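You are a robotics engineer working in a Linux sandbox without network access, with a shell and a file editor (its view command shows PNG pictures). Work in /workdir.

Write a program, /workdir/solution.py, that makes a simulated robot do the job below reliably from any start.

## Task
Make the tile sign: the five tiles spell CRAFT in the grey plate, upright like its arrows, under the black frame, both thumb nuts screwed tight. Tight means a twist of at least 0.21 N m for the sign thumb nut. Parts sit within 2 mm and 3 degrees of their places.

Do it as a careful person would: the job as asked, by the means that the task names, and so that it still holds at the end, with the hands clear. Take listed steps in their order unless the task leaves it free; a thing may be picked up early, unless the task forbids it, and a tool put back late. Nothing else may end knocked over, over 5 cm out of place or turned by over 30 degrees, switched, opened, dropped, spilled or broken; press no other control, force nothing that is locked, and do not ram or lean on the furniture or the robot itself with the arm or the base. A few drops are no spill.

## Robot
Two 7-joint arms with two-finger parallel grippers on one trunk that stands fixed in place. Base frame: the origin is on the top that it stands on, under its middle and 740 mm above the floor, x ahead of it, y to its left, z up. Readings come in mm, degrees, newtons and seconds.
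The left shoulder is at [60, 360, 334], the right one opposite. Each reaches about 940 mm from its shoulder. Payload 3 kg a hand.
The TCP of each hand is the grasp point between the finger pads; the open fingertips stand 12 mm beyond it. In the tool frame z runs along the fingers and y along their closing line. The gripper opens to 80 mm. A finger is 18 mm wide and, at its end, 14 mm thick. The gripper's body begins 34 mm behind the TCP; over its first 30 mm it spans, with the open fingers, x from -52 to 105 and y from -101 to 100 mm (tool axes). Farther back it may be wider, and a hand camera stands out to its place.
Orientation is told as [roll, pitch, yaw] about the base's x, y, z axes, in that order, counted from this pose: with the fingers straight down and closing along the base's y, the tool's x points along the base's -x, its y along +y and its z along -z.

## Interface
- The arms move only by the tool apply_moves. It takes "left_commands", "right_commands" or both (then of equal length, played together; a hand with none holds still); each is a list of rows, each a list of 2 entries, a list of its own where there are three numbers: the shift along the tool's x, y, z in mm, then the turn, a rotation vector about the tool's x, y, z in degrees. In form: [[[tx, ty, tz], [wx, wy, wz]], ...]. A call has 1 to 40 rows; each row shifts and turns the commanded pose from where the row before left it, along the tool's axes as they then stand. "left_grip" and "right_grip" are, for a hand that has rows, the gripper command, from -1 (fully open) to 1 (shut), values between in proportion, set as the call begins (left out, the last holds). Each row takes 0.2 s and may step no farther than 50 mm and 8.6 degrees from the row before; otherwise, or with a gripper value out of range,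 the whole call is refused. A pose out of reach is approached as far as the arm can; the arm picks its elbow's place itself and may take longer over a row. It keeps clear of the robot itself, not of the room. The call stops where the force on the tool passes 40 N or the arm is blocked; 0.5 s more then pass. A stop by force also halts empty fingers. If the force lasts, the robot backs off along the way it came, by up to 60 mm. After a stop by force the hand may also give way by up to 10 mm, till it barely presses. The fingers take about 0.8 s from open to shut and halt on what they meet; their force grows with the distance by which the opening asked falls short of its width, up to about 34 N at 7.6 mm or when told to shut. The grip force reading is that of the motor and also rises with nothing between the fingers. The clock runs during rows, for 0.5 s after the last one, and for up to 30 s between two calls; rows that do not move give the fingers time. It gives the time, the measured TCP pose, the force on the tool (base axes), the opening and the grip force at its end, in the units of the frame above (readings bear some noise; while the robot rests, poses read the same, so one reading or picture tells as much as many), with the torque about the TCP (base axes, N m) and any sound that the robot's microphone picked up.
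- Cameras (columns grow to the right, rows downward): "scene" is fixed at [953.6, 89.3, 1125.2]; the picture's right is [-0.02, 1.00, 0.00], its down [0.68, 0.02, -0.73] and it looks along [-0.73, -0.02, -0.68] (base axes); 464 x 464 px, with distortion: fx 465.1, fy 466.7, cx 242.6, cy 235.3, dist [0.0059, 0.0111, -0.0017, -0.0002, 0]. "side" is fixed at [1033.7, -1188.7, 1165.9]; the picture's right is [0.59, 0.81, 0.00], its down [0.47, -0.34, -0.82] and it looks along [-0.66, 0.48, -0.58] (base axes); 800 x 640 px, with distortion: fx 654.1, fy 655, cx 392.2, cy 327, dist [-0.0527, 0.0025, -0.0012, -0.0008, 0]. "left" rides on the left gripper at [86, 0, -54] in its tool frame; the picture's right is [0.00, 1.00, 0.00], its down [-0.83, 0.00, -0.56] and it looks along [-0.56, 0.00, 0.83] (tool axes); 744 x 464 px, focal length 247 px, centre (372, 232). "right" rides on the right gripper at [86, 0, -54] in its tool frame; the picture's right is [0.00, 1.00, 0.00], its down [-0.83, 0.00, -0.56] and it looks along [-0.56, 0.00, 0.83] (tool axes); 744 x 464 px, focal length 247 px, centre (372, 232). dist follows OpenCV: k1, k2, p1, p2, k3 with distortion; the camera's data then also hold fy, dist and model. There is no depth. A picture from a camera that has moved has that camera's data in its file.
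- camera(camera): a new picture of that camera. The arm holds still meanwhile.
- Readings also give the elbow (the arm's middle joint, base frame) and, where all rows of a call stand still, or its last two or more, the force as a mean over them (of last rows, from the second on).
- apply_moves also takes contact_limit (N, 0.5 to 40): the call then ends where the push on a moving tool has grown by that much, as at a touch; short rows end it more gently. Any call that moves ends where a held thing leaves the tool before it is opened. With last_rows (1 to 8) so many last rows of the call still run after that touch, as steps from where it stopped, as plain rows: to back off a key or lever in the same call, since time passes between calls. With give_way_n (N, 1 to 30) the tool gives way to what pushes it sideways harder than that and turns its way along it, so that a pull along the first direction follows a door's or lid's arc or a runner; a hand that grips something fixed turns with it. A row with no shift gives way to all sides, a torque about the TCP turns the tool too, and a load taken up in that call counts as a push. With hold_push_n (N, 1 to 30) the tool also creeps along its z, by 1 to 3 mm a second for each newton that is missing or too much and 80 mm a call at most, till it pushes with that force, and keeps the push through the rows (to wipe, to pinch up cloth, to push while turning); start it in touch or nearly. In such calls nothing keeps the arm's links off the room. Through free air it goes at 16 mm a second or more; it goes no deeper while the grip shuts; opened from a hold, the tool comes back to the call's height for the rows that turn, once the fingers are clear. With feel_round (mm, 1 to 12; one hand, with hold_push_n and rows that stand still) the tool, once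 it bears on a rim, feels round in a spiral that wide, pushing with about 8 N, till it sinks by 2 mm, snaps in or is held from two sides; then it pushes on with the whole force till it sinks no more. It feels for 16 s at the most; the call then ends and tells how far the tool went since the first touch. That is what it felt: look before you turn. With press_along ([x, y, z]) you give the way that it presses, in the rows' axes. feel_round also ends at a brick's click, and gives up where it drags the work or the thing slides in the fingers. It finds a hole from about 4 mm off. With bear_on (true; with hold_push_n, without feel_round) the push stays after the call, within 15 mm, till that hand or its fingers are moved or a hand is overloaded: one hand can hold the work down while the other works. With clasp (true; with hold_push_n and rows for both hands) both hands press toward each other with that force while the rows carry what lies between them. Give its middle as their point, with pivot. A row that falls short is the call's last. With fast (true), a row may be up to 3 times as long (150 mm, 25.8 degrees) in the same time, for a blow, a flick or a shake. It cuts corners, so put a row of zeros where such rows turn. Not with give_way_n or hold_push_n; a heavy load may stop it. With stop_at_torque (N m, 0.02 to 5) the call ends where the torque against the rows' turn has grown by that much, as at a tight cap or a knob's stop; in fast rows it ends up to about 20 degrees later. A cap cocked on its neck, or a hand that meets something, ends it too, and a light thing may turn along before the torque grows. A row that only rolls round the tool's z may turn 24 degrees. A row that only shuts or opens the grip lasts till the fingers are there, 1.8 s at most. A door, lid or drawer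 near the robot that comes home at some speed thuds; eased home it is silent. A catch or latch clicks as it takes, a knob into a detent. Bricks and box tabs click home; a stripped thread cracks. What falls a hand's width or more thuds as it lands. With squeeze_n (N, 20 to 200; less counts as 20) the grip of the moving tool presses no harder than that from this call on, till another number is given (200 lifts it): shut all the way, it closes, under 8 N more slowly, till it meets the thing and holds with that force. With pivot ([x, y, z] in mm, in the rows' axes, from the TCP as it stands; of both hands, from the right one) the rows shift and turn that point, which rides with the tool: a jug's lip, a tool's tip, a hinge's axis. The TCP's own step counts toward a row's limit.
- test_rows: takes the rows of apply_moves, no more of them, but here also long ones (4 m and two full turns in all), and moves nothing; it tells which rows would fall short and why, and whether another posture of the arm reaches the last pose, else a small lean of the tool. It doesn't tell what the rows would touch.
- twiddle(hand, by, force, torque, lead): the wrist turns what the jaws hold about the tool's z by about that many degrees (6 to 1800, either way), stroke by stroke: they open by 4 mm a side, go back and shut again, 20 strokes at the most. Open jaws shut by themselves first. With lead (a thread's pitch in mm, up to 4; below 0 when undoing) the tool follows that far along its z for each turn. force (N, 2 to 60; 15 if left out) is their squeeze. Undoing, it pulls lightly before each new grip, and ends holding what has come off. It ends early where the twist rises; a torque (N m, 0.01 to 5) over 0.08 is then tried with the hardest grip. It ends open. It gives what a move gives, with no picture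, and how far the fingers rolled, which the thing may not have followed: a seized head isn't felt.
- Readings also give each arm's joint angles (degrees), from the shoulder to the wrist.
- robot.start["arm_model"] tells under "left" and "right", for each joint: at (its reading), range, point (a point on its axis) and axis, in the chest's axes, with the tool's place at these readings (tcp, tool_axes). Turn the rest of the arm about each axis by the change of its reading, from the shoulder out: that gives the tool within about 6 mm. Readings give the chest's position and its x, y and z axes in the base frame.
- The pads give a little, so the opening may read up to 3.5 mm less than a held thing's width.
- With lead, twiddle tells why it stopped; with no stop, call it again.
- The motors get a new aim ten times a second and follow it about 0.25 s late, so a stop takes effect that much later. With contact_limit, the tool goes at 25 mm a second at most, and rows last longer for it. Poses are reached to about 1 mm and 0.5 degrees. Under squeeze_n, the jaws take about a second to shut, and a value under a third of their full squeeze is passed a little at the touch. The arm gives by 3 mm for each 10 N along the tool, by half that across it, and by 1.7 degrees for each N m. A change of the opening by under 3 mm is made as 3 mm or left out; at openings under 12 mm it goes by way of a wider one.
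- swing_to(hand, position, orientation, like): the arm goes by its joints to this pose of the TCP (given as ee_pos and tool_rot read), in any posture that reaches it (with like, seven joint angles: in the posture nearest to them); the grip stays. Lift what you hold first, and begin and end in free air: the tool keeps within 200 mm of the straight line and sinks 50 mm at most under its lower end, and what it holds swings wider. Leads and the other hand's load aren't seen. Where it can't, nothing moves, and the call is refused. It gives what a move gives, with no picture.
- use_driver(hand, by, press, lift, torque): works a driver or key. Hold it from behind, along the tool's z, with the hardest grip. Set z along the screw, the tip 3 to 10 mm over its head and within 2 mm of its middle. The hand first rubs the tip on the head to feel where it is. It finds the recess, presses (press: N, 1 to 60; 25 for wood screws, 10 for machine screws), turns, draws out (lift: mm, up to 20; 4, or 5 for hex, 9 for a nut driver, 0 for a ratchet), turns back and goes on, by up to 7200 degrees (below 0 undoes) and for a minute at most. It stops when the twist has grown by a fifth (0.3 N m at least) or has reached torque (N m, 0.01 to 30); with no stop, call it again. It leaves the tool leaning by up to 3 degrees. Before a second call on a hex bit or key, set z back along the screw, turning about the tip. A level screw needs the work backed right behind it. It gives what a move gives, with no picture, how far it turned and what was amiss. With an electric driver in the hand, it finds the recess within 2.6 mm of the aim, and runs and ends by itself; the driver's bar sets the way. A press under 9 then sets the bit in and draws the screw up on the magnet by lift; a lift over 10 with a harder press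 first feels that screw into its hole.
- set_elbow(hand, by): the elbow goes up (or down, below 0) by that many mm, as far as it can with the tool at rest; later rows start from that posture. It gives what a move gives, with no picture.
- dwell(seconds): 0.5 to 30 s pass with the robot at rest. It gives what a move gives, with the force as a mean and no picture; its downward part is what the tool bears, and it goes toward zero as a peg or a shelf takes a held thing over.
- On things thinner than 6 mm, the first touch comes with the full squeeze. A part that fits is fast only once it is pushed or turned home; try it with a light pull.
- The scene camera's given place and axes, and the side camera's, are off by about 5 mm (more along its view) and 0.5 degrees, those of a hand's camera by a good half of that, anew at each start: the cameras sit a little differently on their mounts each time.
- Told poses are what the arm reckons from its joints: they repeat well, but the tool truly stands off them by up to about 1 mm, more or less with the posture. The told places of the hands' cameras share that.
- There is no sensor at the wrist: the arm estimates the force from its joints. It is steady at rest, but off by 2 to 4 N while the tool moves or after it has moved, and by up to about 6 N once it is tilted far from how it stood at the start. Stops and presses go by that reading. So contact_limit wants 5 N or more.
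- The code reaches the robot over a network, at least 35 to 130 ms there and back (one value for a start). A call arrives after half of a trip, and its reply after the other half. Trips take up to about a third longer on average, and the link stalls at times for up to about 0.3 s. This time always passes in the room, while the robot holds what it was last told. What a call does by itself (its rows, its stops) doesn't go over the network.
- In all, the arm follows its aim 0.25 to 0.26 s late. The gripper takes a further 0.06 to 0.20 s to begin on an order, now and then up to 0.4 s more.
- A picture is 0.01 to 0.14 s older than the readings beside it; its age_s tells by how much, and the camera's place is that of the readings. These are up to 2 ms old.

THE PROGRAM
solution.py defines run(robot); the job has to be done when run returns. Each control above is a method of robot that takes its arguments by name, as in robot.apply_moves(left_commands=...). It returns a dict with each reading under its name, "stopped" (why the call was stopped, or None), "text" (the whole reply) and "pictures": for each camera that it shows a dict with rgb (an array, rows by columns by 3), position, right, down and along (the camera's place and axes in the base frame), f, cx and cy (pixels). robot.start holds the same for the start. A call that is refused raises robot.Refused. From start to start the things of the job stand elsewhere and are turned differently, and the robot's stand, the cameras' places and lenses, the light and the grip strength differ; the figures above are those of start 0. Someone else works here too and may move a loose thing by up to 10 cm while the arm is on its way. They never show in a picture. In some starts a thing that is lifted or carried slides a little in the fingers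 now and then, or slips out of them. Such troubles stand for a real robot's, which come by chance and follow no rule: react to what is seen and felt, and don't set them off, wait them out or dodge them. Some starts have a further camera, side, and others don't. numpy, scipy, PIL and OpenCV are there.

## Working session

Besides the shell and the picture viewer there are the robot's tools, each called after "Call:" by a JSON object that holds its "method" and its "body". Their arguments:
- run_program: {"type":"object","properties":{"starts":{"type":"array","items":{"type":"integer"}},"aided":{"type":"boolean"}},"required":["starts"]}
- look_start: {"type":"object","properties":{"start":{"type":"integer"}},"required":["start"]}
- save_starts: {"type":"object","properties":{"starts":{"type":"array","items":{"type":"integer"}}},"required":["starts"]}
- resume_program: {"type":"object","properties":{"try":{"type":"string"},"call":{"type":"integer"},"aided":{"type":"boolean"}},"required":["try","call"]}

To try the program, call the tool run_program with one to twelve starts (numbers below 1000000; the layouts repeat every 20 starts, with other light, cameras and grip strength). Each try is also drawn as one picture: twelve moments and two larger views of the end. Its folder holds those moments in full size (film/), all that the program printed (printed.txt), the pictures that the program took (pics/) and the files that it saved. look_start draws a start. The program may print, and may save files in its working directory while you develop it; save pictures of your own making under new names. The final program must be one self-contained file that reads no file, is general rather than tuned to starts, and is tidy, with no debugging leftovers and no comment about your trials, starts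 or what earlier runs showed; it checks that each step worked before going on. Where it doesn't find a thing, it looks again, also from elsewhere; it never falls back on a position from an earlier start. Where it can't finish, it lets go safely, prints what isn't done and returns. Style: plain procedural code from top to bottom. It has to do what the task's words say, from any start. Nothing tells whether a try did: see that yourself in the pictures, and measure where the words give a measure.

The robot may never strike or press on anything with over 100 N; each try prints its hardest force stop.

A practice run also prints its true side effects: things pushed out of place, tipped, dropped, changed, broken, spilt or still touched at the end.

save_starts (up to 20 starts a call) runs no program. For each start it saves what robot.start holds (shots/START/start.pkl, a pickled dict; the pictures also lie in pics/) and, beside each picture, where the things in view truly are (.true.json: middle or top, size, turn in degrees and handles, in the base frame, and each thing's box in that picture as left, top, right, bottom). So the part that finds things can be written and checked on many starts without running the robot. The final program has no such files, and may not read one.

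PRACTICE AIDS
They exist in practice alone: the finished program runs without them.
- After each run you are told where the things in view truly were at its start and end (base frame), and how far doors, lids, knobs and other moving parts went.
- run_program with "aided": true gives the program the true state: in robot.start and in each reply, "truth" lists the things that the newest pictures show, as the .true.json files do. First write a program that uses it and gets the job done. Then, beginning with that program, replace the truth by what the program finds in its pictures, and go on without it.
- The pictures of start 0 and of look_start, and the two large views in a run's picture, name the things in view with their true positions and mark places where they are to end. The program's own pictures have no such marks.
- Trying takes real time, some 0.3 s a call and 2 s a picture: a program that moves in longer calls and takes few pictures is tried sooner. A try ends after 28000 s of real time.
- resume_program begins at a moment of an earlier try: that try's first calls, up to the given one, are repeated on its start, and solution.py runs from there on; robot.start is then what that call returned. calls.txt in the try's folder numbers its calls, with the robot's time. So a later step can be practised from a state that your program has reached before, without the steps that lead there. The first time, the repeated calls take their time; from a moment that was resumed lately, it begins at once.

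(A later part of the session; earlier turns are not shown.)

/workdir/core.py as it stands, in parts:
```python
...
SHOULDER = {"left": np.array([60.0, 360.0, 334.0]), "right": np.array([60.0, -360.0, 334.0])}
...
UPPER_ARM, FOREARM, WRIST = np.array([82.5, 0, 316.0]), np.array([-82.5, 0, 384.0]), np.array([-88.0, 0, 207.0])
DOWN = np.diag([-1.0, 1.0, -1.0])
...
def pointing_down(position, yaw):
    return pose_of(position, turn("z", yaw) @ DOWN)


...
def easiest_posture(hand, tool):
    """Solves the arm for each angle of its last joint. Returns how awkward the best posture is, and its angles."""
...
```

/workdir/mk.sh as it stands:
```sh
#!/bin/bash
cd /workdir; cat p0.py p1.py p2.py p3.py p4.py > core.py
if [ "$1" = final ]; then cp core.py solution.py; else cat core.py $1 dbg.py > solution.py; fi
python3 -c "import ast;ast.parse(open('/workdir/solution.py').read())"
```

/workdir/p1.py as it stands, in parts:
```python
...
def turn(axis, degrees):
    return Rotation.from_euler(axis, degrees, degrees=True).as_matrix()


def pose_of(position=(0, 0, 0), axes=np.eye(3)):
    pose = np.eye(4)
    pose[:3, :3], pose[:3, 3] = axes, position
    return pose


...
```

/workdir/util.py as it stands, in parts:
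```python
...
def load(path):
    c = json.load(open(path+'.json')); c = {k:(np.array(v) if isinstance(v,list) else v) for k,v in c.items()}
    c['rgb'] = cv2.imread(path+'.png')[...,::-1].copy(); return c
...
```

```bash
cd /workdir && ./lg 021_start1 200 | sed 's/ F \[[^]]*\]//' | grep -n -v 'apply\|fit ' | sed -n '30,125p'
```

```text
31:>calibrate  right
32: #14 50s l swing T[430.0 390.6 539.9|-0.0 t0.1] w79.9 q [ -4 -32   0 119   0  93  -5] M0.15 G0  
33: #15 54s r swing T[387.5 -64.5 134.7|-178.6 t0.2] w79.9 q [  32    4   10  149   -1   28 -139] M0.03 G0  
34: spot  plate v16 [387.85 -64.52  11.  ] 40 = P[390.6 -64.2 15.7|91.6 t0.0] 
35: #17 59s r swing T[386.2 5.2 135.0|1.4 t0.1] w79.9 q [ 48  10   0 140   0  30  47] M0.07 G0  
36: spot  plate v18 [387.85 -64.52  11.  ] 40 = P[385.2 -65.7 15.3|91.5 t0.2] 
37: #19 63s r swing T[387.1 -64.6 135.1|91.7 t0.1] w79.9 q [ 35   4   7 149  -1  27 -49] M-0.13 G0  
38: spot  plate v20 [387.85 -64.52  11.  ] 40 = P[388.6 -68.0 15.7|91.5 t0.0] 
39: #21 68s r swing T[386.3 5.2 134.6|-88.4 t0.1] w79.9 q [ -21   27   66  137  -41   39 -195] M0.11 G0  
40: spot  plate v22 [387.85 -64.52  11.  ] 40 = P[387.4 -63.2 15.0|91.5 t0.1] 
42:calibrate  = True (array([ 0.67, -0.13,  5.31, -0.05,  0.02, -0.03]), 'P[387.9 -65.0 11.0|91.5 t0.0]')
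43:>bring  C  
44: >pick_up  C
45:  choose_grasp  C = (right T[0.0 0.0 5.0|-0.0 t0.0] True) 
47:  #25 76s r swing T[321.7 190.3 135.2|12.8 t0.3] w66.0 q [ 63  26   2 114  -1  40  53] M0.08 G0  
49:  spot  C v28 [321.55 190.14  21.18] 25 = P[320.9 186.2 24.5|14.0 t0.0] 
53: pick_up  = (right True) 
54: >lay_tile  right
57:   see_in_hand  right v35 = True T[0.4 0.3 4.3|-0.0 t0.2]
58:   see_plate  v35 = True P[387.9 -65.2 10.9|91.5 t0.0]
59:  sight_load  right T[390.9 -181.0 66.0|91.5 t0.0] = True 
62:  line_up  right T[390.6 -180.8 37.2|91.5 t0.2] = None 
64:  sink  right 24.69 7 = 0.51 
67: lay_tile  = True 
68:  spot  C v41 [ 391.48 -181.56   20.94] 20 = P[391.2 -181.3 20.8|91.6 t0.0] 
69:  see_plate  v41 = True P[387.9 -65.0 10.9|91.5 t0.0]
70: check_tile  right C = True 
71:bring  = True 
72:>bring  R  
73: >pick_up  R
74:  choose_grasp  R = (right T[0.0 0.0 5.0|-0.0 t0.0] True) 
77:  #45 REFUSED swing_to it found no way there; nothing moved
78: pick_up  = None 
79: >pick_up  R
80:   #46 96s r swing T[429.6 -390.4 540.2|-0.1 t0.0] w65.3 q [ -4 -32   0 119   0  93  -4] M0.09 G0  
81:  choose_grasp  R = (left T[0.0 0.0 5.0|180.0 t0.0] True) 
83:  #49 101s l swing T[347.5 -364.9 134.7|-91.2 t0.1] w66.0 q [ 66  57   3  59  -3  64 -22] M0.34 G0  
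85:  spot  R v52 [ 347.97 -364.5    22.86] 25 = P[349.6 -364.4 24.3|88.8 t0.0] 
89: pick_up  = (left True) 
90: >lay_tile  left
97:   see_in_hand  left v59 = False T[-0.6 0.0 4.7|180.0 t0.0]
98:  sight_load  left T[389.4 -123.6 66.0|-88.5 t0.0] = False 
99: lay_tile  = False 
100: >set_down  left
106: set_down  = None 
107: >pick_up  R
109:   #67 121s l swing T[429.9 390.3 540.1|-0.0 t0.2] w65.3 q [ -4 -32  -1 119   0  93  -4] M0.17 G0  
110:  choose_grasp  R = (right T[0.0 0.0 5.0|-0.0 t0.0] True) 
112:  #70 124s r swing T[499.4 -124.8 134.8|91.6 t0.2] w65.3 q [ 26  11   2 138  -1  31 -62] M0.31 G0  
114:  spot  R v73 [ 499.99 -125.02    9.28] 25 = P[500.3 -125.1 9.9|91.4 t0.0] 
118: pick_up  = (right True) 
119: >lay_tile  right
122:   see_in_hand  right v80 = True T[0.2 0.2 5.2|0.0 t0.3]
123:   see_plate  v80 = True P[388.0 -65.2 11.0|91.5 t0.0]
124:  sight_load  right T[389.4 -122.8 66.0|91.5 t0.0] = True 
127:  line_up  right T[389.3 -123.0 38.2|91.5 t0.3] = None 
129:  sink  right 25.67 7 = 0.13 
132: lay_tile  = True 
133:  spot  R v86 [ 389.5  -123.06   20.62] 20 = P[389.4 -123.3 21.1|91.2 t0.0] 
134:  see_plate  v86 = True P[388.0 -65.3 11.2|91.5 t0.0]
135: check_tile  right R = True 
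136:bring  = True 
137:>bring  A  
138: >pick_up  A
139:  choose_grasp  A = (right T[0.0 0.0 5.0|-0.0 t0.0] True) 
142:  #90 144s r swing T[280.2 -467.2 135.3|179.1 t0.1] w65.3 q [  58   13  -93  154 -152  -29  -59] M0.07 G0  
144:  spot  A v93 [ 253.71 -454.65   22.5 ] 25 = P[257.6 -453.1 25.1|178.9 t0.0] 
148: pick_up  = (right True) 
149: >lay_tile  right
150:   #98 test right hand would fall short: row 10, 11 (row 10: joint 5, 6 at its end (1 is at the shoulder); short by 10.0 mm and 2.0 degrees; another posture of the arm reaches the la
152:   #100 REFUSED swing_to it found no way there; nothing moved
153:  sight_load  right T[388.0 -65.1 66.0|91.5 t0.0] = False 
154: lay_tile  = False 
155: >set_down  right
156:  #101 test right hand would fall short: row 9, 10 (row 9: joint 5, 6 at its end (1 is at the shoulder); short by 31.0 mm and 0.0 degrees; another posture of the arm reaches the last
157:  #102 REFUSED swing_to it found no way there; nothing moved
161: set_down  = None 
162: >pick_up  A
163:  choose_grasp  A = (right T[0.0 0.0 5.0|-0.0 t0.0] True) 
166:  spot  A v110 [ 281.79 -463.79  118.19] 25 = None 
167:  spot  A v110 [ 281.79 -463.79  118.19] 130 = None 
168:  #111 test right hand would fall short: row 3, 4 (row 3: joint 5, 6 at its end (1 is at the shoulder); short by 18.0 mm and 0.0 degrees; another posture of the arm reaches the last 
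169: pick_up  = None 
170: >survey  (A)
171:  #112 167s l swing T[460.0 299.6 299.8|179.9 t0.1] w65.3 q [   8  -23    0  147    0   56 -172] M0.27 G0  
172:  spot  A v113 (390 300 22) 300 = None 
173:  #114 172s r swing T[460.2 -300.2 300.1|-179.9 t0.2] w65.3 q [   7  -23    1  148    0   55 -172] M-0.07 G0  
174:  spot  A v115 (390 -300 22) 300 = P[283.2 -462.7 22.8|178.9 t11.4] 
175: survey  = True 
176: >pick_up  A
177:   #116 178s l swing T[429.9 390.0 539.4|-0.0 t0.1] w65.3 q [ -5 -32   0 119   0  93  -5] M0.20 G0  
178:  choose_grasp  A = (right T[0.0 0.0 5.0|180.0 t0.0] True) 
180:  #119 184s r swing T[291.7 -463.0 135.4|-1.3 t11.4] w65.3 q [ 30 -41 -66 171 -53  56  16] M0.13 G0  
182:  spot  A v122 [ 283.21 -462.75   22.78] 25 = P[284.0 -462.7 22.7|179.0 t12.1] 
186: pick_up  = (right True) 
187: >lay_tile  right
```

```bash
cd /workdir && ./lg 021_start1 260 | sed 's/ F \[[^]]*\]//' | sed -n '75,77p;90,98p;149,161p;187,260p' | grep -v 'fit ' | cut -c1-150 | head -75; cat > fkt.py <<'EOF'
from dv import *
import re,glob
def fk(hand,q):
    q=np.atleast_2d(q)*(np.array([-1,1,-1,1,-1,1,-1]) if hand=="left" else 1)
    arm=turn("z",q[:,0])@turn("y",q[:,1])@turn("z",q[:,2]); fore=arm@turn("y",q[:,3]); wr=fore@turn("z",q[:,4])@turn("y",q[:,5])
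    el=SHOULDER[hand]+arm@UPPER_ARM; w=el+fore@FOREARM
    return w+wr@WRIST, wr@turn("z",q[:,6]), el, w
def stats(hand,q0,q1):
    t=np.linspace(0,1,41)[:,None]; p,R,el,w=fk(hand,q0+t*(np.array(q1)-q0))
    a,b=p[0],p[-1]; u=np.clip((p-a)@(b-a)/max(((b-a)**2).sum(),1e-6),0,1)
    return 'dev %.0f sink %.0f minz %.0f tilt %.0f rmin %.0f dq %s'%(np.linalg.norm(p-a-u[:,None]*(b-a),axis=1).max(),min(a[2],b[2])-p[:,2].min(),p[:,2].min(),np.degrees(np.arccos(-R[:,2,2].max())),np.linalg.norm(p[:,:2]-SHOULDER[hand][:2],axis=1).min(),np.round(np.array(q1)-q0).astype(int))
if __name__=='__main__':
  out=[]
  for f in sorted(glob.glob('runs/02*/printed.txt')):
    last={}
    for l in open(f):
        m=re.search(r'#(\d+) \d+s (\w) (\w+) T\[(.*?)\|.*? q \[(.*?)\]',l)
        if m:
            h={'l':'left','r':'right'}[m[2]]; q=np.array(m[5].split(),float)
            if m[3]=='swing' and h in last:
                s=stats(h,last[h],q); out.append((float(s.split()[3])*4+float(s.split()[1]),f[5:16],m[1],s))
            last[h]=q
  for o in sorted(out,reverse=True)[:14]: print(o[1:])
  for h,q0,g in (('right',[19,24,40,126,-25,38,-194],pointing_down((229,297,135),173.8)),('left',[-64,15,94,155,148,-30,53],pointing_down((345,-71,135),-89.6)),('right',[58,13,-93,154,-152,-29,-59],pointing_down((388,-65,135),91.5)),('right',[20,-8,8,160,3,28,-63],pointing_down((348,-364.5,135),88.5))):
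    q1=easiest_posture(h,g)[1]; print('REF',q1,stats(h,np.array(q0,float),q1))
EOF
python3 fkt.py
```

```text
  #43 92s r apply T[390.6 -181.0 65.6|91.7 t0.2] w65.3 q [ 12  10  14 159 -12  12 -54] M0.10 G0  
  #44 94s r apply T[390.3 -180.8 134.7|91.6 t0.1] w65.3 q [ 10  -6  20 161   4  25 -66] M0.25 G0  
  #45 REFUSED swing_to it found no way there; nothing moved
 >lay_tile  left
   #58 109s l apply T[389.3 -122.9 65.9|-88.8 t0.1] w53.3 q [ 53  31   3 119  -2  30 -32] M0.27 G37  
   see_in_hand  left v59 = False T[-0.6 0.0 4.7|180.0 t0.0]
  sight_load  left T[389.4 -123.6 66.0|-88.5 t0.0] = False 
 >lay_tile  right
   #98 test right hand would fall short: row 10, 11 (row 10: joint 5, 6 at its end (1 is at the shoulder); short by 10.0 mm and 2.0 degrees; another p
   #99 152s r apply T[281.3 -463.6 135.8|179.1 t0.1] w53.3 q [  59   14  -94  155 -151  -29  -59] M-0.04 G37  
   #100 REFUSED swing_to it found no way there; nothing moved
  sight_load  right T[388.0 -65.1 66.0|91.5 t0.0] = False 
 lay_tile  = False 
 >set_down  right
  #101 test right hand would fall short: row 9, 10 (row 9: joint 5, 6 at its end (1 is at the shoulder); short by 31.0 mm and 0.0 degrees; another pos
  #102 REFUSED swing_to it found no way there; nothing moved
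  #103 154s r apply T[281.6 -463.8 122.8|179.1 t0.1] w53.3 q [  50   14  -85  155 -149  -27  -62] M-0.03 G37  STOP row 6 (right hand): touch was asked
  #104 155s r apply T[281.6 -463.8 122.8|179.1 t0.1] w65.3 q [  50   14  -85  155 -149  -27  -62] M-0.03 G0  
  #105 156s r apply T[281.7 -464.3 152.8|179.1 t0.1] w65.3 q [  69   16 -104  154 -151  -33  -60] M0.12 G0  
 set_down  = None 
 >lay_tile  right
   #127 195s r apply T[285.4 -462.3 135.0|-1.1 t11.9] w53.3 q [ 97  73 -96 169  69  79 -68] M0.31 G37  
   #128 202s r swing T[387.8 -65.5 134.9|-88.2 t0.0] w53.3 q [-55 -23 102 146  42  36 101] M0.06 G37  
   #130 203s r apply T[387.8 -65.9 66.4|-88.2 t0.1] w53.3 q [-74 -30 125 144  56  30  90] M-0.02 G38  
   see_in_hand  right v131 = False T[-0.3 0.0 5.3|180.0 t0.0]
  sight_load  right T[388.0 -65.7 66.0|-88.5 t0.0] = False 
 lay_tile  = False 
 >set_down  right
  #133 206s r apply T[500.8 -64.9 65.7|-58.8 t0.1] w53.3 q [-95 -38 132 127  49  36  59] M-0.18 G36  
  #134 207s r apply T[500.5 -65.3 30.9|-58.8 t0.1] w53.3 q [-99 -42 137 125  54  34  56] M0.19 G37  
  #135 209s r apply T[500.1 -65.4 14.7|-58.7 t0.1] w53.3 q [-100  -44  139  124   57   33   55] M0.07 G37  STOP row 7 (right hand): touch was asked; t
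  #136 210s r apply T[500.1 -65.4 14.6|-58.7 t0.1] w65.3 q [-100  -44  139  124   57   33   55] M0.06 G0  
  #137 211s r apply T[500.2 -65.6 65.9|-58.7 t0.1] w65.3 q [-94 -38 131 127  51  37  58] M0.11 G0  
 set_down  = None 
 >pick_up  A
  choose_grasp  A = (right T[0.0 0.0 5.0|-0.0 t0.0] True) 
  #139 212s r apply T[500.1 -65.6 65.8|-58.7 t0.1] w65.3 q [-94 -38 131 127  51  37  58] M0.11 G0  
  #140 213s r apply T[500.0 -65.8 135.0|-58.8 t0.1] w65.3 q [-86 -30 120 129  40  42  65] M0.04 G0  
  #141 217s r swing T[500.2 -65.2 134.9|121.3 t0.3] w65.3 q [ 31  15   3 132  -1  34 -87] M0.09 G0  
  #143 218s r apply T[500.1 -64.9 66.1|121.2 t0.2] w65.3 q [ 30  25   3 131  -3  25 -86] M0.19 G0  
  spot  A v144 [499.92 -65.12   9.41] 25 = P[500.3 -64.8 10.5|121.2 t0.0] 
  #146 220s r apply T[500.2 -65.1 29.2|121.2 t0.2] w65.3 q [ 31  30   3 129  -3  21 -85] M0.05 G0  
  #147 221s r apply T[500.5 -65.1 15.0|121.2 t0.2] w65.3 q [ 31  32   3 129  -4  19 -85] M0.09 G0  
  #148 223s r apply T[500.5 -65.1 15.1|121.2 t0.1] w53.3 q [ 31  32   3 129  -4  20 -85] M0.11 G38 [] 
 pick_up  = (right True) 
 >lay_tile  right
   #150 226s r apply T[387.5 -65.2 65.9|91.6 t0.1] w53.3 q [ 44  15  -2 148   2  17 -51] M0.24 G37  
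   see_in_hand  right v151 = True T[-0.7 0.3 5.2|-0.0 t0.1]
   see_plate  v151 = True P[387.9 -65.1 11.1|91.5 t0.0]
  sight_load  right T[388.0 -65.7 66.0|91.5 t0.0] = True 
   #152 226s r apply T[387.2 -65.6 41.4|92.9 t0.1] w53.3 q [ 43  20  -1 147   2  14 -52] M0.13 G37  
   #153 228s r apply T[387.4 -65.6 37.6|91.4 t0.2] w53.3 q [ 44  20  -1 147   2  13 -51] M0.24 G37  
  line_up  right T[387.6 -65.8 38.3|91.4 t0.1] = None 
   #154 229s r apply T[387.8 -65.2 26.2|91.4 t0.1] w53.3 q [ 43  23  -1 146   2  11 -51] M0.06 G36  
  sink  right 25.76 7 = 0.44 
  #155 230s r apply T[387.8 -65.3 25.0|91.4 t0.1] w65.3 q [ 43  23  -1 146   2  11 -51] M0.15 G0  
  #156 231s r apply T[387.4 -65.5 65.8|91.4 t0.1] w65.3 q [ 43  15  -1 148   1  17 -50] M0.03 G0  
 lay_tile  = True 
  spot  A v157 [388.12 -64.44  21.02] 20 = P[387.9 -64.8 21.3|91.3 t0.0] 
  see_plate  v157 = True P[387.9 -65.2 10.9|91.5 t0.0]
 check_tile  right A = True 
bring  = True 
>bring  F  
 >pick_up  F
  choose_grasp  F = (right T[0.0 0.0 5.0|-0.0 t0.0] True) 
  #159 232s r apply T[387.4 -65.4 65.5|91.4 t0.1] w65.3 q [ 43  15  -1 148   1  17 -50] M0.03 G0  
  #160 233s r apply T[387.1 -66.3 134.4|91.4 t0.1] w65.3 q [ 43   4  -1 149   0  28 -50] M-0.06 G0  
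  #161 236s r swing T[301.5 277.9 135.1|103.3 t0.1] w65.3 q [ 69  37   1  96   0  48 -34] M-0.04 G0  
  #163 237s r apply T[301.3 277.5 65.6|103.3 t0.2] w65.3 q [ 68  44   1  95  -1  42 -33] M0.05 G0  
  spot  F v164 [301.1  277.76  22.65] 25 = P[298.4 273.5 25.2|104.0 t0.0] 
  #166 238s r apply T[298.3 273.9 44.3|103.8 t0.1] w65.3 q [ 68  45   1  96  -1  39 -34] M0.10 G0  
  #167 240s r apply T[298.6 273.5 29.8|103.8 t0.1] w65.3 q [ 68  47   1  95  -2  38 -34] M0.15 G0  
  #168 241s r apply T[298.3 273.5 29.8|103.8 t0.1] w53.3 q [ 68  47   2  95  -2  38 -34] M0.15 G37 [] 
 pick_up  = (right True) 
 >lay_tile  right
('021_start1/', '128', 'dev 238 sink 149 minz -14 tilt 62 rmin 79 dq [-152  -96  198  -23  -27  -43  169]')
('021_start1/', '297', 'dev 332 sink 0 minz 135 tilt 58 rmin 245 dq [ 152    0 -123    0  276    0  -75]')
('021_start0/', '30', 'dev 267 sink 5 minz 128 tilt 45 rmin 242 dq [ -58   46   92   36  151 -122   53]')
('021_start1/', '215', 'dev 252 sink 5 minz 131 tilt 45 rmin 243 dq [-87 -46  94 -36 150 123  32]')
('021_start1/', '192', 'dev 252 sink 5 minz 131 tilt 44 rmin 244 dq [-87 -47  94 -36 149 123  33]')
('021_start1/', '188', 'dev 252 sink 5 minz 130 tilt 45 rmin 242 dq [  86   46  -93   36 -150 -123  -32]')
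('021_start1/', '258', 'dev 251 sink 5 minz 130 tilt 45 rmin 244 dq [  87   46  -93   36 -151 -122  -31]')
('021_start1/', '239', 'dev 251 sink 5 minz 130 tilt 45 rmin 244 dq [-88 -46  94 -36 151 122  31]')
('021_start1/', '231', 'dev 251 sink 4 minz 130 tilt 45 rmin 242 dq [  87   45  -93   36 -152 -122  -29]')
('021_start1/', '207', 'dev 251 sink 4 minz 129 tilt 45 rmin 243 dq [  86   45  -92   36 -151 -122  -30]')
('021_start1/', '273', 'dev 249 sink 3 minz 133 tilt 48 rmin 246 dq [-87 -42  92 -35 157 121  24]')
('021_start0/', '11', 'dev 51 sink 48 minz 85 tilt 9 rmin 417 dq [ -91   15   80    8  -42    6 -246]')
('021_start0/', '13', 'dev 50 sink 47 minz 86 tilt 8 rmin 417 dq [ 90 -15 -79  -8  41  -6 156]')
('021_start1/', '114', 'dev 150 sink 20 minz 135 tilt 29 rmin 249 dq [ -61  -39  105   -6  151   88 -112]')
REF [ 74.25  35.91   1.52  96.77  -1.21  47.34 -97.5 ] dev 18 sink 8 minz 124 tilt 2 rmin 552 dq [ 55  12 -38 -29  24   9  96]
REF [ 56.27  13.41   0.24 134.24  -0.11  32.35 -33.  ] dev 131 sink 13 minz 122 tilt 28 rmin 246 dq [ 120   -2  -94  -21 -148   62  -86]
REF [ 41.63   3.61   0.33 148.81  -0.04  27.58 -49.5 ] dev 152 sink 14 minz 121 tilt 24 rmin 250 dq [-16  -9  93  -5 152  57  10]
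REF [ 52.67 -41.49 -72.06 171.   -63.18  44.94 -48.  ] dev 63 sink 0 minz 135 tilt 5 rmin 288 dq [ 33 -33 -80  11 -66  17  15]/workdir/fkt.py:11: RuntimeWarning: invalid value encountered in arccos
  return 'dev %.0f sink %.0f minz %.0f tilt %.0f rmin %.0f dq %s'%(np.linalg.norm(p-a-u[:,None]*(b-a),axis=1).max(),min(a[2],b[2])-p[:,2].min(),p[:,2].min(),np.degrees(np.arccos(-R[:,2,2].max())),np.linalg.norm(p[:,:2]-SHOULDER[hand][:2],axis=1).min(),np.round(np.array(q1)-q0).astype(int))
```

```bash
cd /workdir && sed -n '23,28p' runs/021_start0/calls.txt; sed -n '43,46p' runs/021_start1/calls.txt; cat > x_probe.py <<'EOF'

def fk(hand,q):
    q=np.atleast_2d(q)*(np.array([-1,1,-1,1,-1,1,-1]) if hand=="left" else 1)
    arm=turn("z",q[:,0])@turn("y",q[:,1])@turn("z",q[:,2]); fore=arm@turn("y",q[:,3]); wr=fore@turn("z",q[:,4])@turn("y",q[:,5])
    el=SHOULDER[hand]+arm@UPPER_ARM; w=el+fore@FOREARM
    return pose_of((w+wr@WRIST)[0], (wr@turn("z",q[:,6]))[0])
def go(robot,hand,q,like=True):
    g=fk(hand,q)
    try:
        r=robot.swing_to(hand=hand,position=g[:3,3].tolist(),orientation=Rotation.from_matrix(g[:3,:3]@DOWN).as_euler("xyz",degrees=True).tolist(),**({'like':list(map(float,q))} if like else {}))
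        print('ok',np.round(q),np.round(g[:3,3]),'->',r[hand+'_joint angles'],r['clock'],r['stopped']); return True
    except robot.Refused as e:
        print('REF',np.round(q),np.round(g[:3,3]),e); return False
def run(robot):
    r=robot.dwell(seconds=0.5); hand=HAND
    q0=np.array(r[hand+'_joint angles']); print(q0,fk(hand,q0)[:3,3],r[hand+'_ee_pos'])
    q1=easiest_posture(hand,GOAL)[1]
    if not go(robot,hand,q1):
        for t in (0.25,0.5,0.75,0.9,1): go(robot,hand,q0+t*(q1-q0))
    print(robot.start['text'][:1500] if 0 else '')
EOF
(cat x_probe.py; echo 'HAND="right"; GOAL=pointing_down((348,-364.5,135),88.5)') > x_p1.py; ./mk.sh x_p1.py; python3 - <<'EOF'
import pickle
d=pickle.load(open('/workdir/shots/1/start.pkl','rb'))
print(d['arm_model']['right'])
EOF
```

```text
23 66.5 s camera
24 67.2 s test_rows
25 68.2 s apply_moves
26 73.5 s swing_to
27 73.6 s test_rows
28 74.5 s apply_moves
43 92.3 s apply_moves
44 93.5 s apply_moves
45 96.0 s swing_to
46 96.1 s test_rows
{'at': [4.71, -1.4, 3.31, 132.45, 0.1, 48.98, 7.81], 'range': [[-164.0, 164.0], [-99.0, 99.0], [-164.0, 164.0], [6.0, 174.0], [-164.0, 164.0], [-33.0, 179.0], [-209.0, 119.0]], 'point': [[60.0, -360.0, 0.0], [60.0, -360.0, 0.0], [52.3, -360.6, 315.9], [134.0, -349.1, 318.0], [474.4, -301.5, 128.0], [474.4, -301.5, 128.0], [561.5, -289.3, 20.9]], 'axis': [[0.0, 0.0, 1.0], [-0.0821, 0.9966, 0.0], [-0.0244, -0.002, 0.9997], [-0.1394, 0.9902, -0.0014], [0.7469, 0.1042, -0.6567], [-0.1383, 0.9904, -0.0001], [-0.0006, -0.0002, -1.0]], 'slides': [False, False, False, False, False, False, False], 'tcp': [561.4, -289.3, -79.1], 'tool_axes': [[-1.0, -0.0025, 0.0006], [-0.0025, 1.0, -0.0002], [-0.0006, -0.0002, -1.0]]}
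```

Call:
{"method": "resume_program", "body": {"try": "021_start1", "call": 44}}

```text
start 1: the program ran to its end; ended at 100 s after 7 calls; force stops 0; side effects: none; picture: runs/022_start1/film.png
truly, at the start (base frame, mm): sign plate middle [388.0, -65.0, 19.0], turned 91.0 degrees; purple letter tile middle [259.0, -363.0, 20.0], turned 89.0 degrees; green letter tile middle [257.0, -453.0, 20.0], turned 179.0 degrees; yellow letter tile middle [349.0, -365.0, 20.0], turned 89.0 degrees; red letter tile middle [320.0, 186.0, 20.0], turned 14.0 degrees; blue letter tile middle [298.0, 273.0, 20.0], turned 104.0 degrees; sign frame middle [234.0, -89.0, 23.0], turned 93.0 degrees; sign thumb nut middle [360.0, -477.0, 16.0], turned -134.0 degrees; sign thumb nut middle [405.0, 316.0, 16.0], turned -116.0 degrees; left tile board middle [303.0, -409.0, 8.0], turned 89.0 degrees; right tile board middle [353.0, 241.0, 8.0], turned 104.0 degrees
truly, at the end (base frame, mm): sign plate middle [388.0, -65.0, 19.0], turned 91.0 degrees; purple letter tile middle [259.0, -363.0, 20.0], turned 89.0 degrees; green letter tile middle [257.0, -453.0, 20.0], turned 179.0 degrees; yellow letter tile middle [349.0, -365.0, 20.0], turned 89.0 degrees; red letter tile middle [391.0, -182.0, 16.0], turned 92.0 degrees; blue letter tile middle [298.0, 273.0, 20.0], turned 104.0 degrees; sign frame middle [234.0, -89.0, 23.0], turned 93.0 degrees; sign thumb nut middle [360.0, -477.0, 16.0], turned -134.0 degrees; sign thumb nut middle [405.0, 316.0, 16.0], turned -116.0 degrees; left tile board middle [303.0, -409.0, 8.0], turned 89.0 degrees; first print browser page middle [287.0, 642.0, 553.0], turned to -44.0 degrees (shut -55.0, open 55.0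); frame rest board middle [234.0, -89.0, 10.0], turned 93.0 degrees; second print browser page middle [304.0, 707.0, 553.0], turned to -36.0 degrees (shut -55.0, open 55.0)
truly, parts that move: first print browser page turns from -55 (shut) to 55 (open) degrees: -44 at the start, -44 to -44 on the way, -44 at the end; second print browser page turns from -55 (shut) to 55 (open) degrees: -36 at the start, -36 to -36 on the way, -36 at the end
                                                             
                                                                                                                                                                                                        
                                                                                                                                                                                                        
                                                                                                                                                                                                        
                                                                                                                                                                                                        
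                                                                                                                                                                                                        
                                                                                                                                                                                                        
                                                                                                                                                                                                        
                                                                                                                                                                                                        
                                                                                                                                                                                                        
                                                                                                                                                                                                        
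                                                                                                                                                                                                        
                                                                                                                                                                                                        
END None None 0 calls 4 s
```

```bash
cd /workdir && ./lg 022 200
```

```text
[  9.5  -5.7  20.  160.7   4.1  24.8 -66. ] [ 390.04 -181.17  134.65] [390.4, -180.9, 135.0]
REF [ 53. -41. -72. 171. -63.  45. -48.] [ 348. -364.  135.] it found no way there; nothing moved
ok [ 20. -15.  -3. 163. -13.  30. -62.] [ 409. -255.  171.] -> [20.1, -14.8, -2.8, 163.4, -12.5, 29.7, -61.5] 95.9 None
ok [ 31. -24. -26. 166. -30.  35. -57.] [ 404. -315.  190.] -> [30.0, -23.4, -24.8, 166.0, -29.0, 34.6, -57.3] 97.2 None
ok [ 42. -33. -49. 168. -46.  40. -52.] [ 383. -355.  177.] -> [40.3, -31.7, -47.2, 168.6, -44.9, 39.0, -53.5] 98.6 None
ok [ 48. -38. -63. 170. -56.  43. -50.] [ 364. -365.  155.] -> [46.3, -36.3, -60.7, 170.5, -55.0, 41.0, -50.9] 99.8 None
REF [ 53. -41. -72. 171. -63.  45. -48.] [ 348. -364.  135.] it found no way there; nothing moved
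END None None 0 calls 4 s
```

```bash
cd /workdir && sed -n '96,101p' runs/021_start1/calls.txt; (cat x_probe.py | sed 's/(0.25,0.5,0.75,0.9,1)/np.arange(1,11)\/10/'; echo 'HAND="right"; GOAL=pointing_down((388,-65,135),91.5)') > x_p1.py; ./mk.sh x_p1.py
```

```text
96 150.2 s apply_moves
97 150.2 s test_rows
98 152.3 s apply_moves
99 152.4 s test_rows
100 154.2 s apply_moves
101 155.2 s apply_moves
```

Call:
{"method": "resume_program", "body": {"try": "021_start1", "call": 98}}

```text
start 1: the program ran to its end; ended at 165 s after 12 calls; force stops 0; side effects: ts tile a is still touched; picture: runs/023_start1/film.png
truly, at the start (base frame, mm): sign plate middle [388.0, -65.0, 19.0], turned 91.0 degrees; purple letter tile middle [259.0, -363.0, 20.0], turned 89.0 degrees; green letter tile middle [257.0, -453.0, 20.0], turned 179.0 degrees; yellow letter tile middle [349.0, -365.0, 20.0], turned 89.0 degrees; red letter tile middle [320.0, 186.0, 20.0], turned 14.0 degrees; blue letter tile middle [298.0, 273.0, 20.0], turned 104.0 degrees; sign frame middle [234.0, -89.0, 23.0], turned 93.0 degrees; sign thumb nut middle [360.0, -477.0, 16.0], turned -134.0 degrees; sign thumb nut middle [405.0, 316.0, 16.0], turned -116.0 degrees; left tile board middle [303.0, -409.0, 8.0], turned 89.0 degrees; right tile board middle [353.0, 241.0, 8.0], turned 104.0 degrees
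truly, at the end (base frame, mm): sign plate middle [388.0, -66.0, 19.0], turned 91.0 degrees; purple letter tile middle [259.0, -363.0, 20.0], turned 89.0 degrees; green letter tile middle [388.0, -65.0, 125.0], turned 91.0 degrees; yellow letter tile middle [389.0, -124.0, 16.0], turned 92.0 degrees; red letter tile middle [391.0, -182.0, 16.0], turned 92.0 degrees; blue letter tile middle [298.0, 273.0, 20.0], turned 104.0 degrees; sign frame middle [234.0, -89.0, 23.0], turned 93.0 degrees; sign thumb nut middle [360.0, -477.0, 16.0], turned -134.0 degrees; sign thumb nut middle [405.0, 316.0, 16.0], turned -116.0 degrees; frame rest board middle [234.0, -89.0, 10.0], turned 93.0 degrees; first print browser page middle [287.0, 642.0, 553.0], turned to -44.0 degrees (shut -55.0, open 55.0); right tile board middle [353.0, 241.0, 8.0], turned 104.0 degrees; second print browser page middle [304.0, 707.0, 553.0], turned to -36.0 degrees (shut -55.0, open 55.0); left tile board middle [303.0, -409.0, 8.0], turned 89.0 degrees
truly, parts that move: first print browser page turns from -55 (shut) to 55 (open) degrees: -44 at the start, -44 to -44 on the way, -44 at the end; second print browser page turns from -55 (shut) to 55 (open) degrees: -36 at the start, -36 to -36 on the way, -36 at the end
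                                                            
                                                                                                                                                                                                        
                                                                                                                                                                                                        
                                                                                                                                                                                                        
                                                                                                                                                                                                        
                                                                                                                                                                                                        
                                                                                                                                                                                                        
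                                                                                                                                                                                                        
                                                                                                                                                                                                        
                                                                                                                                                                                                        
                                                                                                                                                                                                        
                                                                                                                                                                                                        
                                                                                                                                                                                                        
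END None None 0 calls 16 s
```

```bash
cd /workdir && ./lg 023 200; (cat x_probe.py | sed 's/(0.25,0.5,0.75,0.9,1)/(0.5,0.7,0.8,0.9,0.95,1)/'; echo 'HAND="right"; GOAL=pointing_down((229,297,135),173.8)') > x_p1.py; ./mk.sh x_p1.py
```

```text
[  58.3   13.6  -92.9  154.6 -151.5  -29.4  -59. ] [ 280.93 -464.77  135.51] [281.4, -464.6, 135.6]
REF [ 42.   4.   0. 149.  -0.  28. -50.] [388. -65. 135.] it found no way there; nothing moved
ok [  57.   13.  -84.  154. -136.  -24.  -58.] [ 342. -425.  123.] -> [55.2, 11.7, -81.8, 153.6, -138.3, -23.3, -55.7] 154.8 None
ok [  55.   12.  -74.  153. -121.  -18.  -57.] [ 395. -384.  118.] -> [53.0, 10.8, -71.7, 152.6, -124.7, -17.4, -53.5] 155.9 None
ok [  53.   11.  -65.  153. -106.  -12.  -56.] [ 439. -343.  118.] -> [49.9, 10.3, -61.2, 151.7, -110.4, -11.8, -51.4] 157.0 None
ok [ 52.  10. -56. 152. -91.  -7. -55.] [ 471. -303.  122.] -> [48.3, 9.3, -52.3, 151.7, -93.9, -6.2, -52.8] 158.2 None
ok [ 50.   9. -46. 152. -76.  -1. -54.] [ 490. -263.  126.] -> [50.5, 9.0, -46.9, 151.6, -75.9, -1.6, -54.1] 159.3 None
ok [ 48.   8. -37. 151. -61.   5. -53.] [ 497. -224.  130.] -> [51.1, 7.8, -39.7, 151.4, -59.6, 4.4, -54.0] 160.4 None
ok [ 47.   7. -28. 151. -45.  10. -52.] [ 489. -185.  132.] -> [51.8, 6.8, -32.5, 150.7, -43.8, 10.3, -53.7] 161.5 None
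ok [ 45.   6. -18. 150. -30.  16. -51.] [ 469. -146.  133.] -> [46.7, 5.7, -19.9, 150.0, -30.4, 16.0, -51.3] 162.6 None
ok [ 43.   5.  -9. 149. -15.  22. -50.] [ 435. -106.  134.] -> [48.3, 4.7, -13.8, 149.5, -14.6, 21.6, -50.9] 163.7 None
ok [ 42.   4.   0. 149.  -0.  28. -50.] [388. -65. 135.] -> [50.2, 3.7, -8.1, 148.7, 1.2, 27.9, -50.2] 164.8 None
END None None 0 calls 16 s
```

Call:
{"method": "resume_program", "body": {"try": "021_start0", "call": 25}}

```text
start 0: the program ran to its end; ended at 74 s after 8 calls; force stops 0; side effects: none; picture: runs/024_start0/film.png
truly, at the start (base frame, mm): sign plate middle [345.0, 45.0, 19.0], turned 90.0 degrees; purple letter tile middle [207.0, -268.0, 20.0], turned 105.0 degrees; green letter tile middle [229.0, -355.0, 20.0], turned -165.0 degrees; yellow letter tile middle [294.0, -245.0, 20.0], turned 105.0 degrees; red letter tile middle [229.0, 299.0, 20.0], turned -6.0 degrees; blue letter tile middle [238.0, 388.0, 20.0], turned 84.0 degrees; sign frame middle [196.0, 17.0, 23.0], turned 97.0 degrees; sign thumb nut middle [351.0, -348.0, 16.0], turned 149.0 degrees; sign thumb nut middle [312.0, 401.0, 16.0], turned 23.0 degrees; right tile board middle [278.0, 339.0, 8.0], turned 84.0 degrees
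truly, at the end (base frame, mm): sign plate middle [345.0, 45.0, 19.0], turned 90.0 degrees; purple letter tile middle [207.0, -268.0, 20.0], turned 105.0 degrees; green letter tile middle [229.0, -355.0, 20.0], turned -165.0 degrees; yellow letter tile middle [294.0, -245.0, 20.0], turned 105.0 degrees; red letter tile middle [229.0, 299.0, 20.0], turned -6.0 degrees; blue letter tile middle [238.0, 388.0, 20.0], turned 84.0 degrees; sign frame middle [196.0, 17.0, 23.0], turned 97.0 degrees; sign thumb nut middle [351.0, -348.0, 16.0], turned 149.0 degrees; sign thumb nut middle [312.0, 401.0, 16.0], turned 23.0 degrees; right tile board middle [278.0, 339.0, 8.0], turned 84.0 degrees; frame rest board middle [196.0, 17.0, 10.0], turned 97.0 degrees; first print browser page middle [237.0, 742.0, 553.0], turned to -44.0 degrees (shut -55.0, open 55.0)
truly, parts that move: first print browser page turns from -55 (shut) to 55 (open) degrees: -44 at the start, -44 to -44 on the way, -44 at the end
                                                             
                                                                                                                                                                                                        
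                                                                                                                                                                                                        
                                                                                                                                                                                                        
                                                                                                                                                                                                        
                                                                                                                                                                                                        
                                                                                                                                                                                                        
                                                                                                                                                                                                        
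                                                                                                                                                                                                        
                                                                                                                                                                                                        
                                                                                                                                                                                                        
                                                                                                                                                                                                        
                                                                                                                                                                                                        
END None None 0 calls 4 s
```

```bash
cd /workdir && ./lg 024 200
```

```text
[  18.8   23.9   40.1  125.8  -25.1   38.4 -193.5] [342.14 114.71 134.33] [343.4, 114.6, 134.7]
REF [ 74.  36.   2.  97.  -1.  47. -98.] [229. 297. 135.] it found no way there; nothing moved
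ok [  47.   30.   21.  111.  -13.   43. -146.] [304. 205. 126.] -> [44.7, 30.3, 22.7, 111.2, -14.7, 43.2, -144.2] 71.3 None
ok [  58.   32.   13.  105.   -8.   45. -126.] [280. 241. 126.] -> [57.4, 32.5, 13.3, 105.2, -8.4, 44.9, -126.0] 72.5 None
ok [  63.   34.    9.  103.   -6.   46. -117.] [265. 260. 127.] -> [63.9, 33.5, 8.4, 102.5, -5.4, 45.5, -116.9] 73.5 None
REF [  69.   35.    5.  100.   -4.   46. -107.] [248. 278. 130.] it found no way there; nothing moved
REF [  71.   35.    3.   98.   -2.   47. -102.] [239. 288. 133.] it found no way there; nothing moved
REF [ 74.  36.   2.  97.  -1.  47. -98.] [229. 297. 135.] it found no way there; nothing moved
END None None 0 calls 4 s
```

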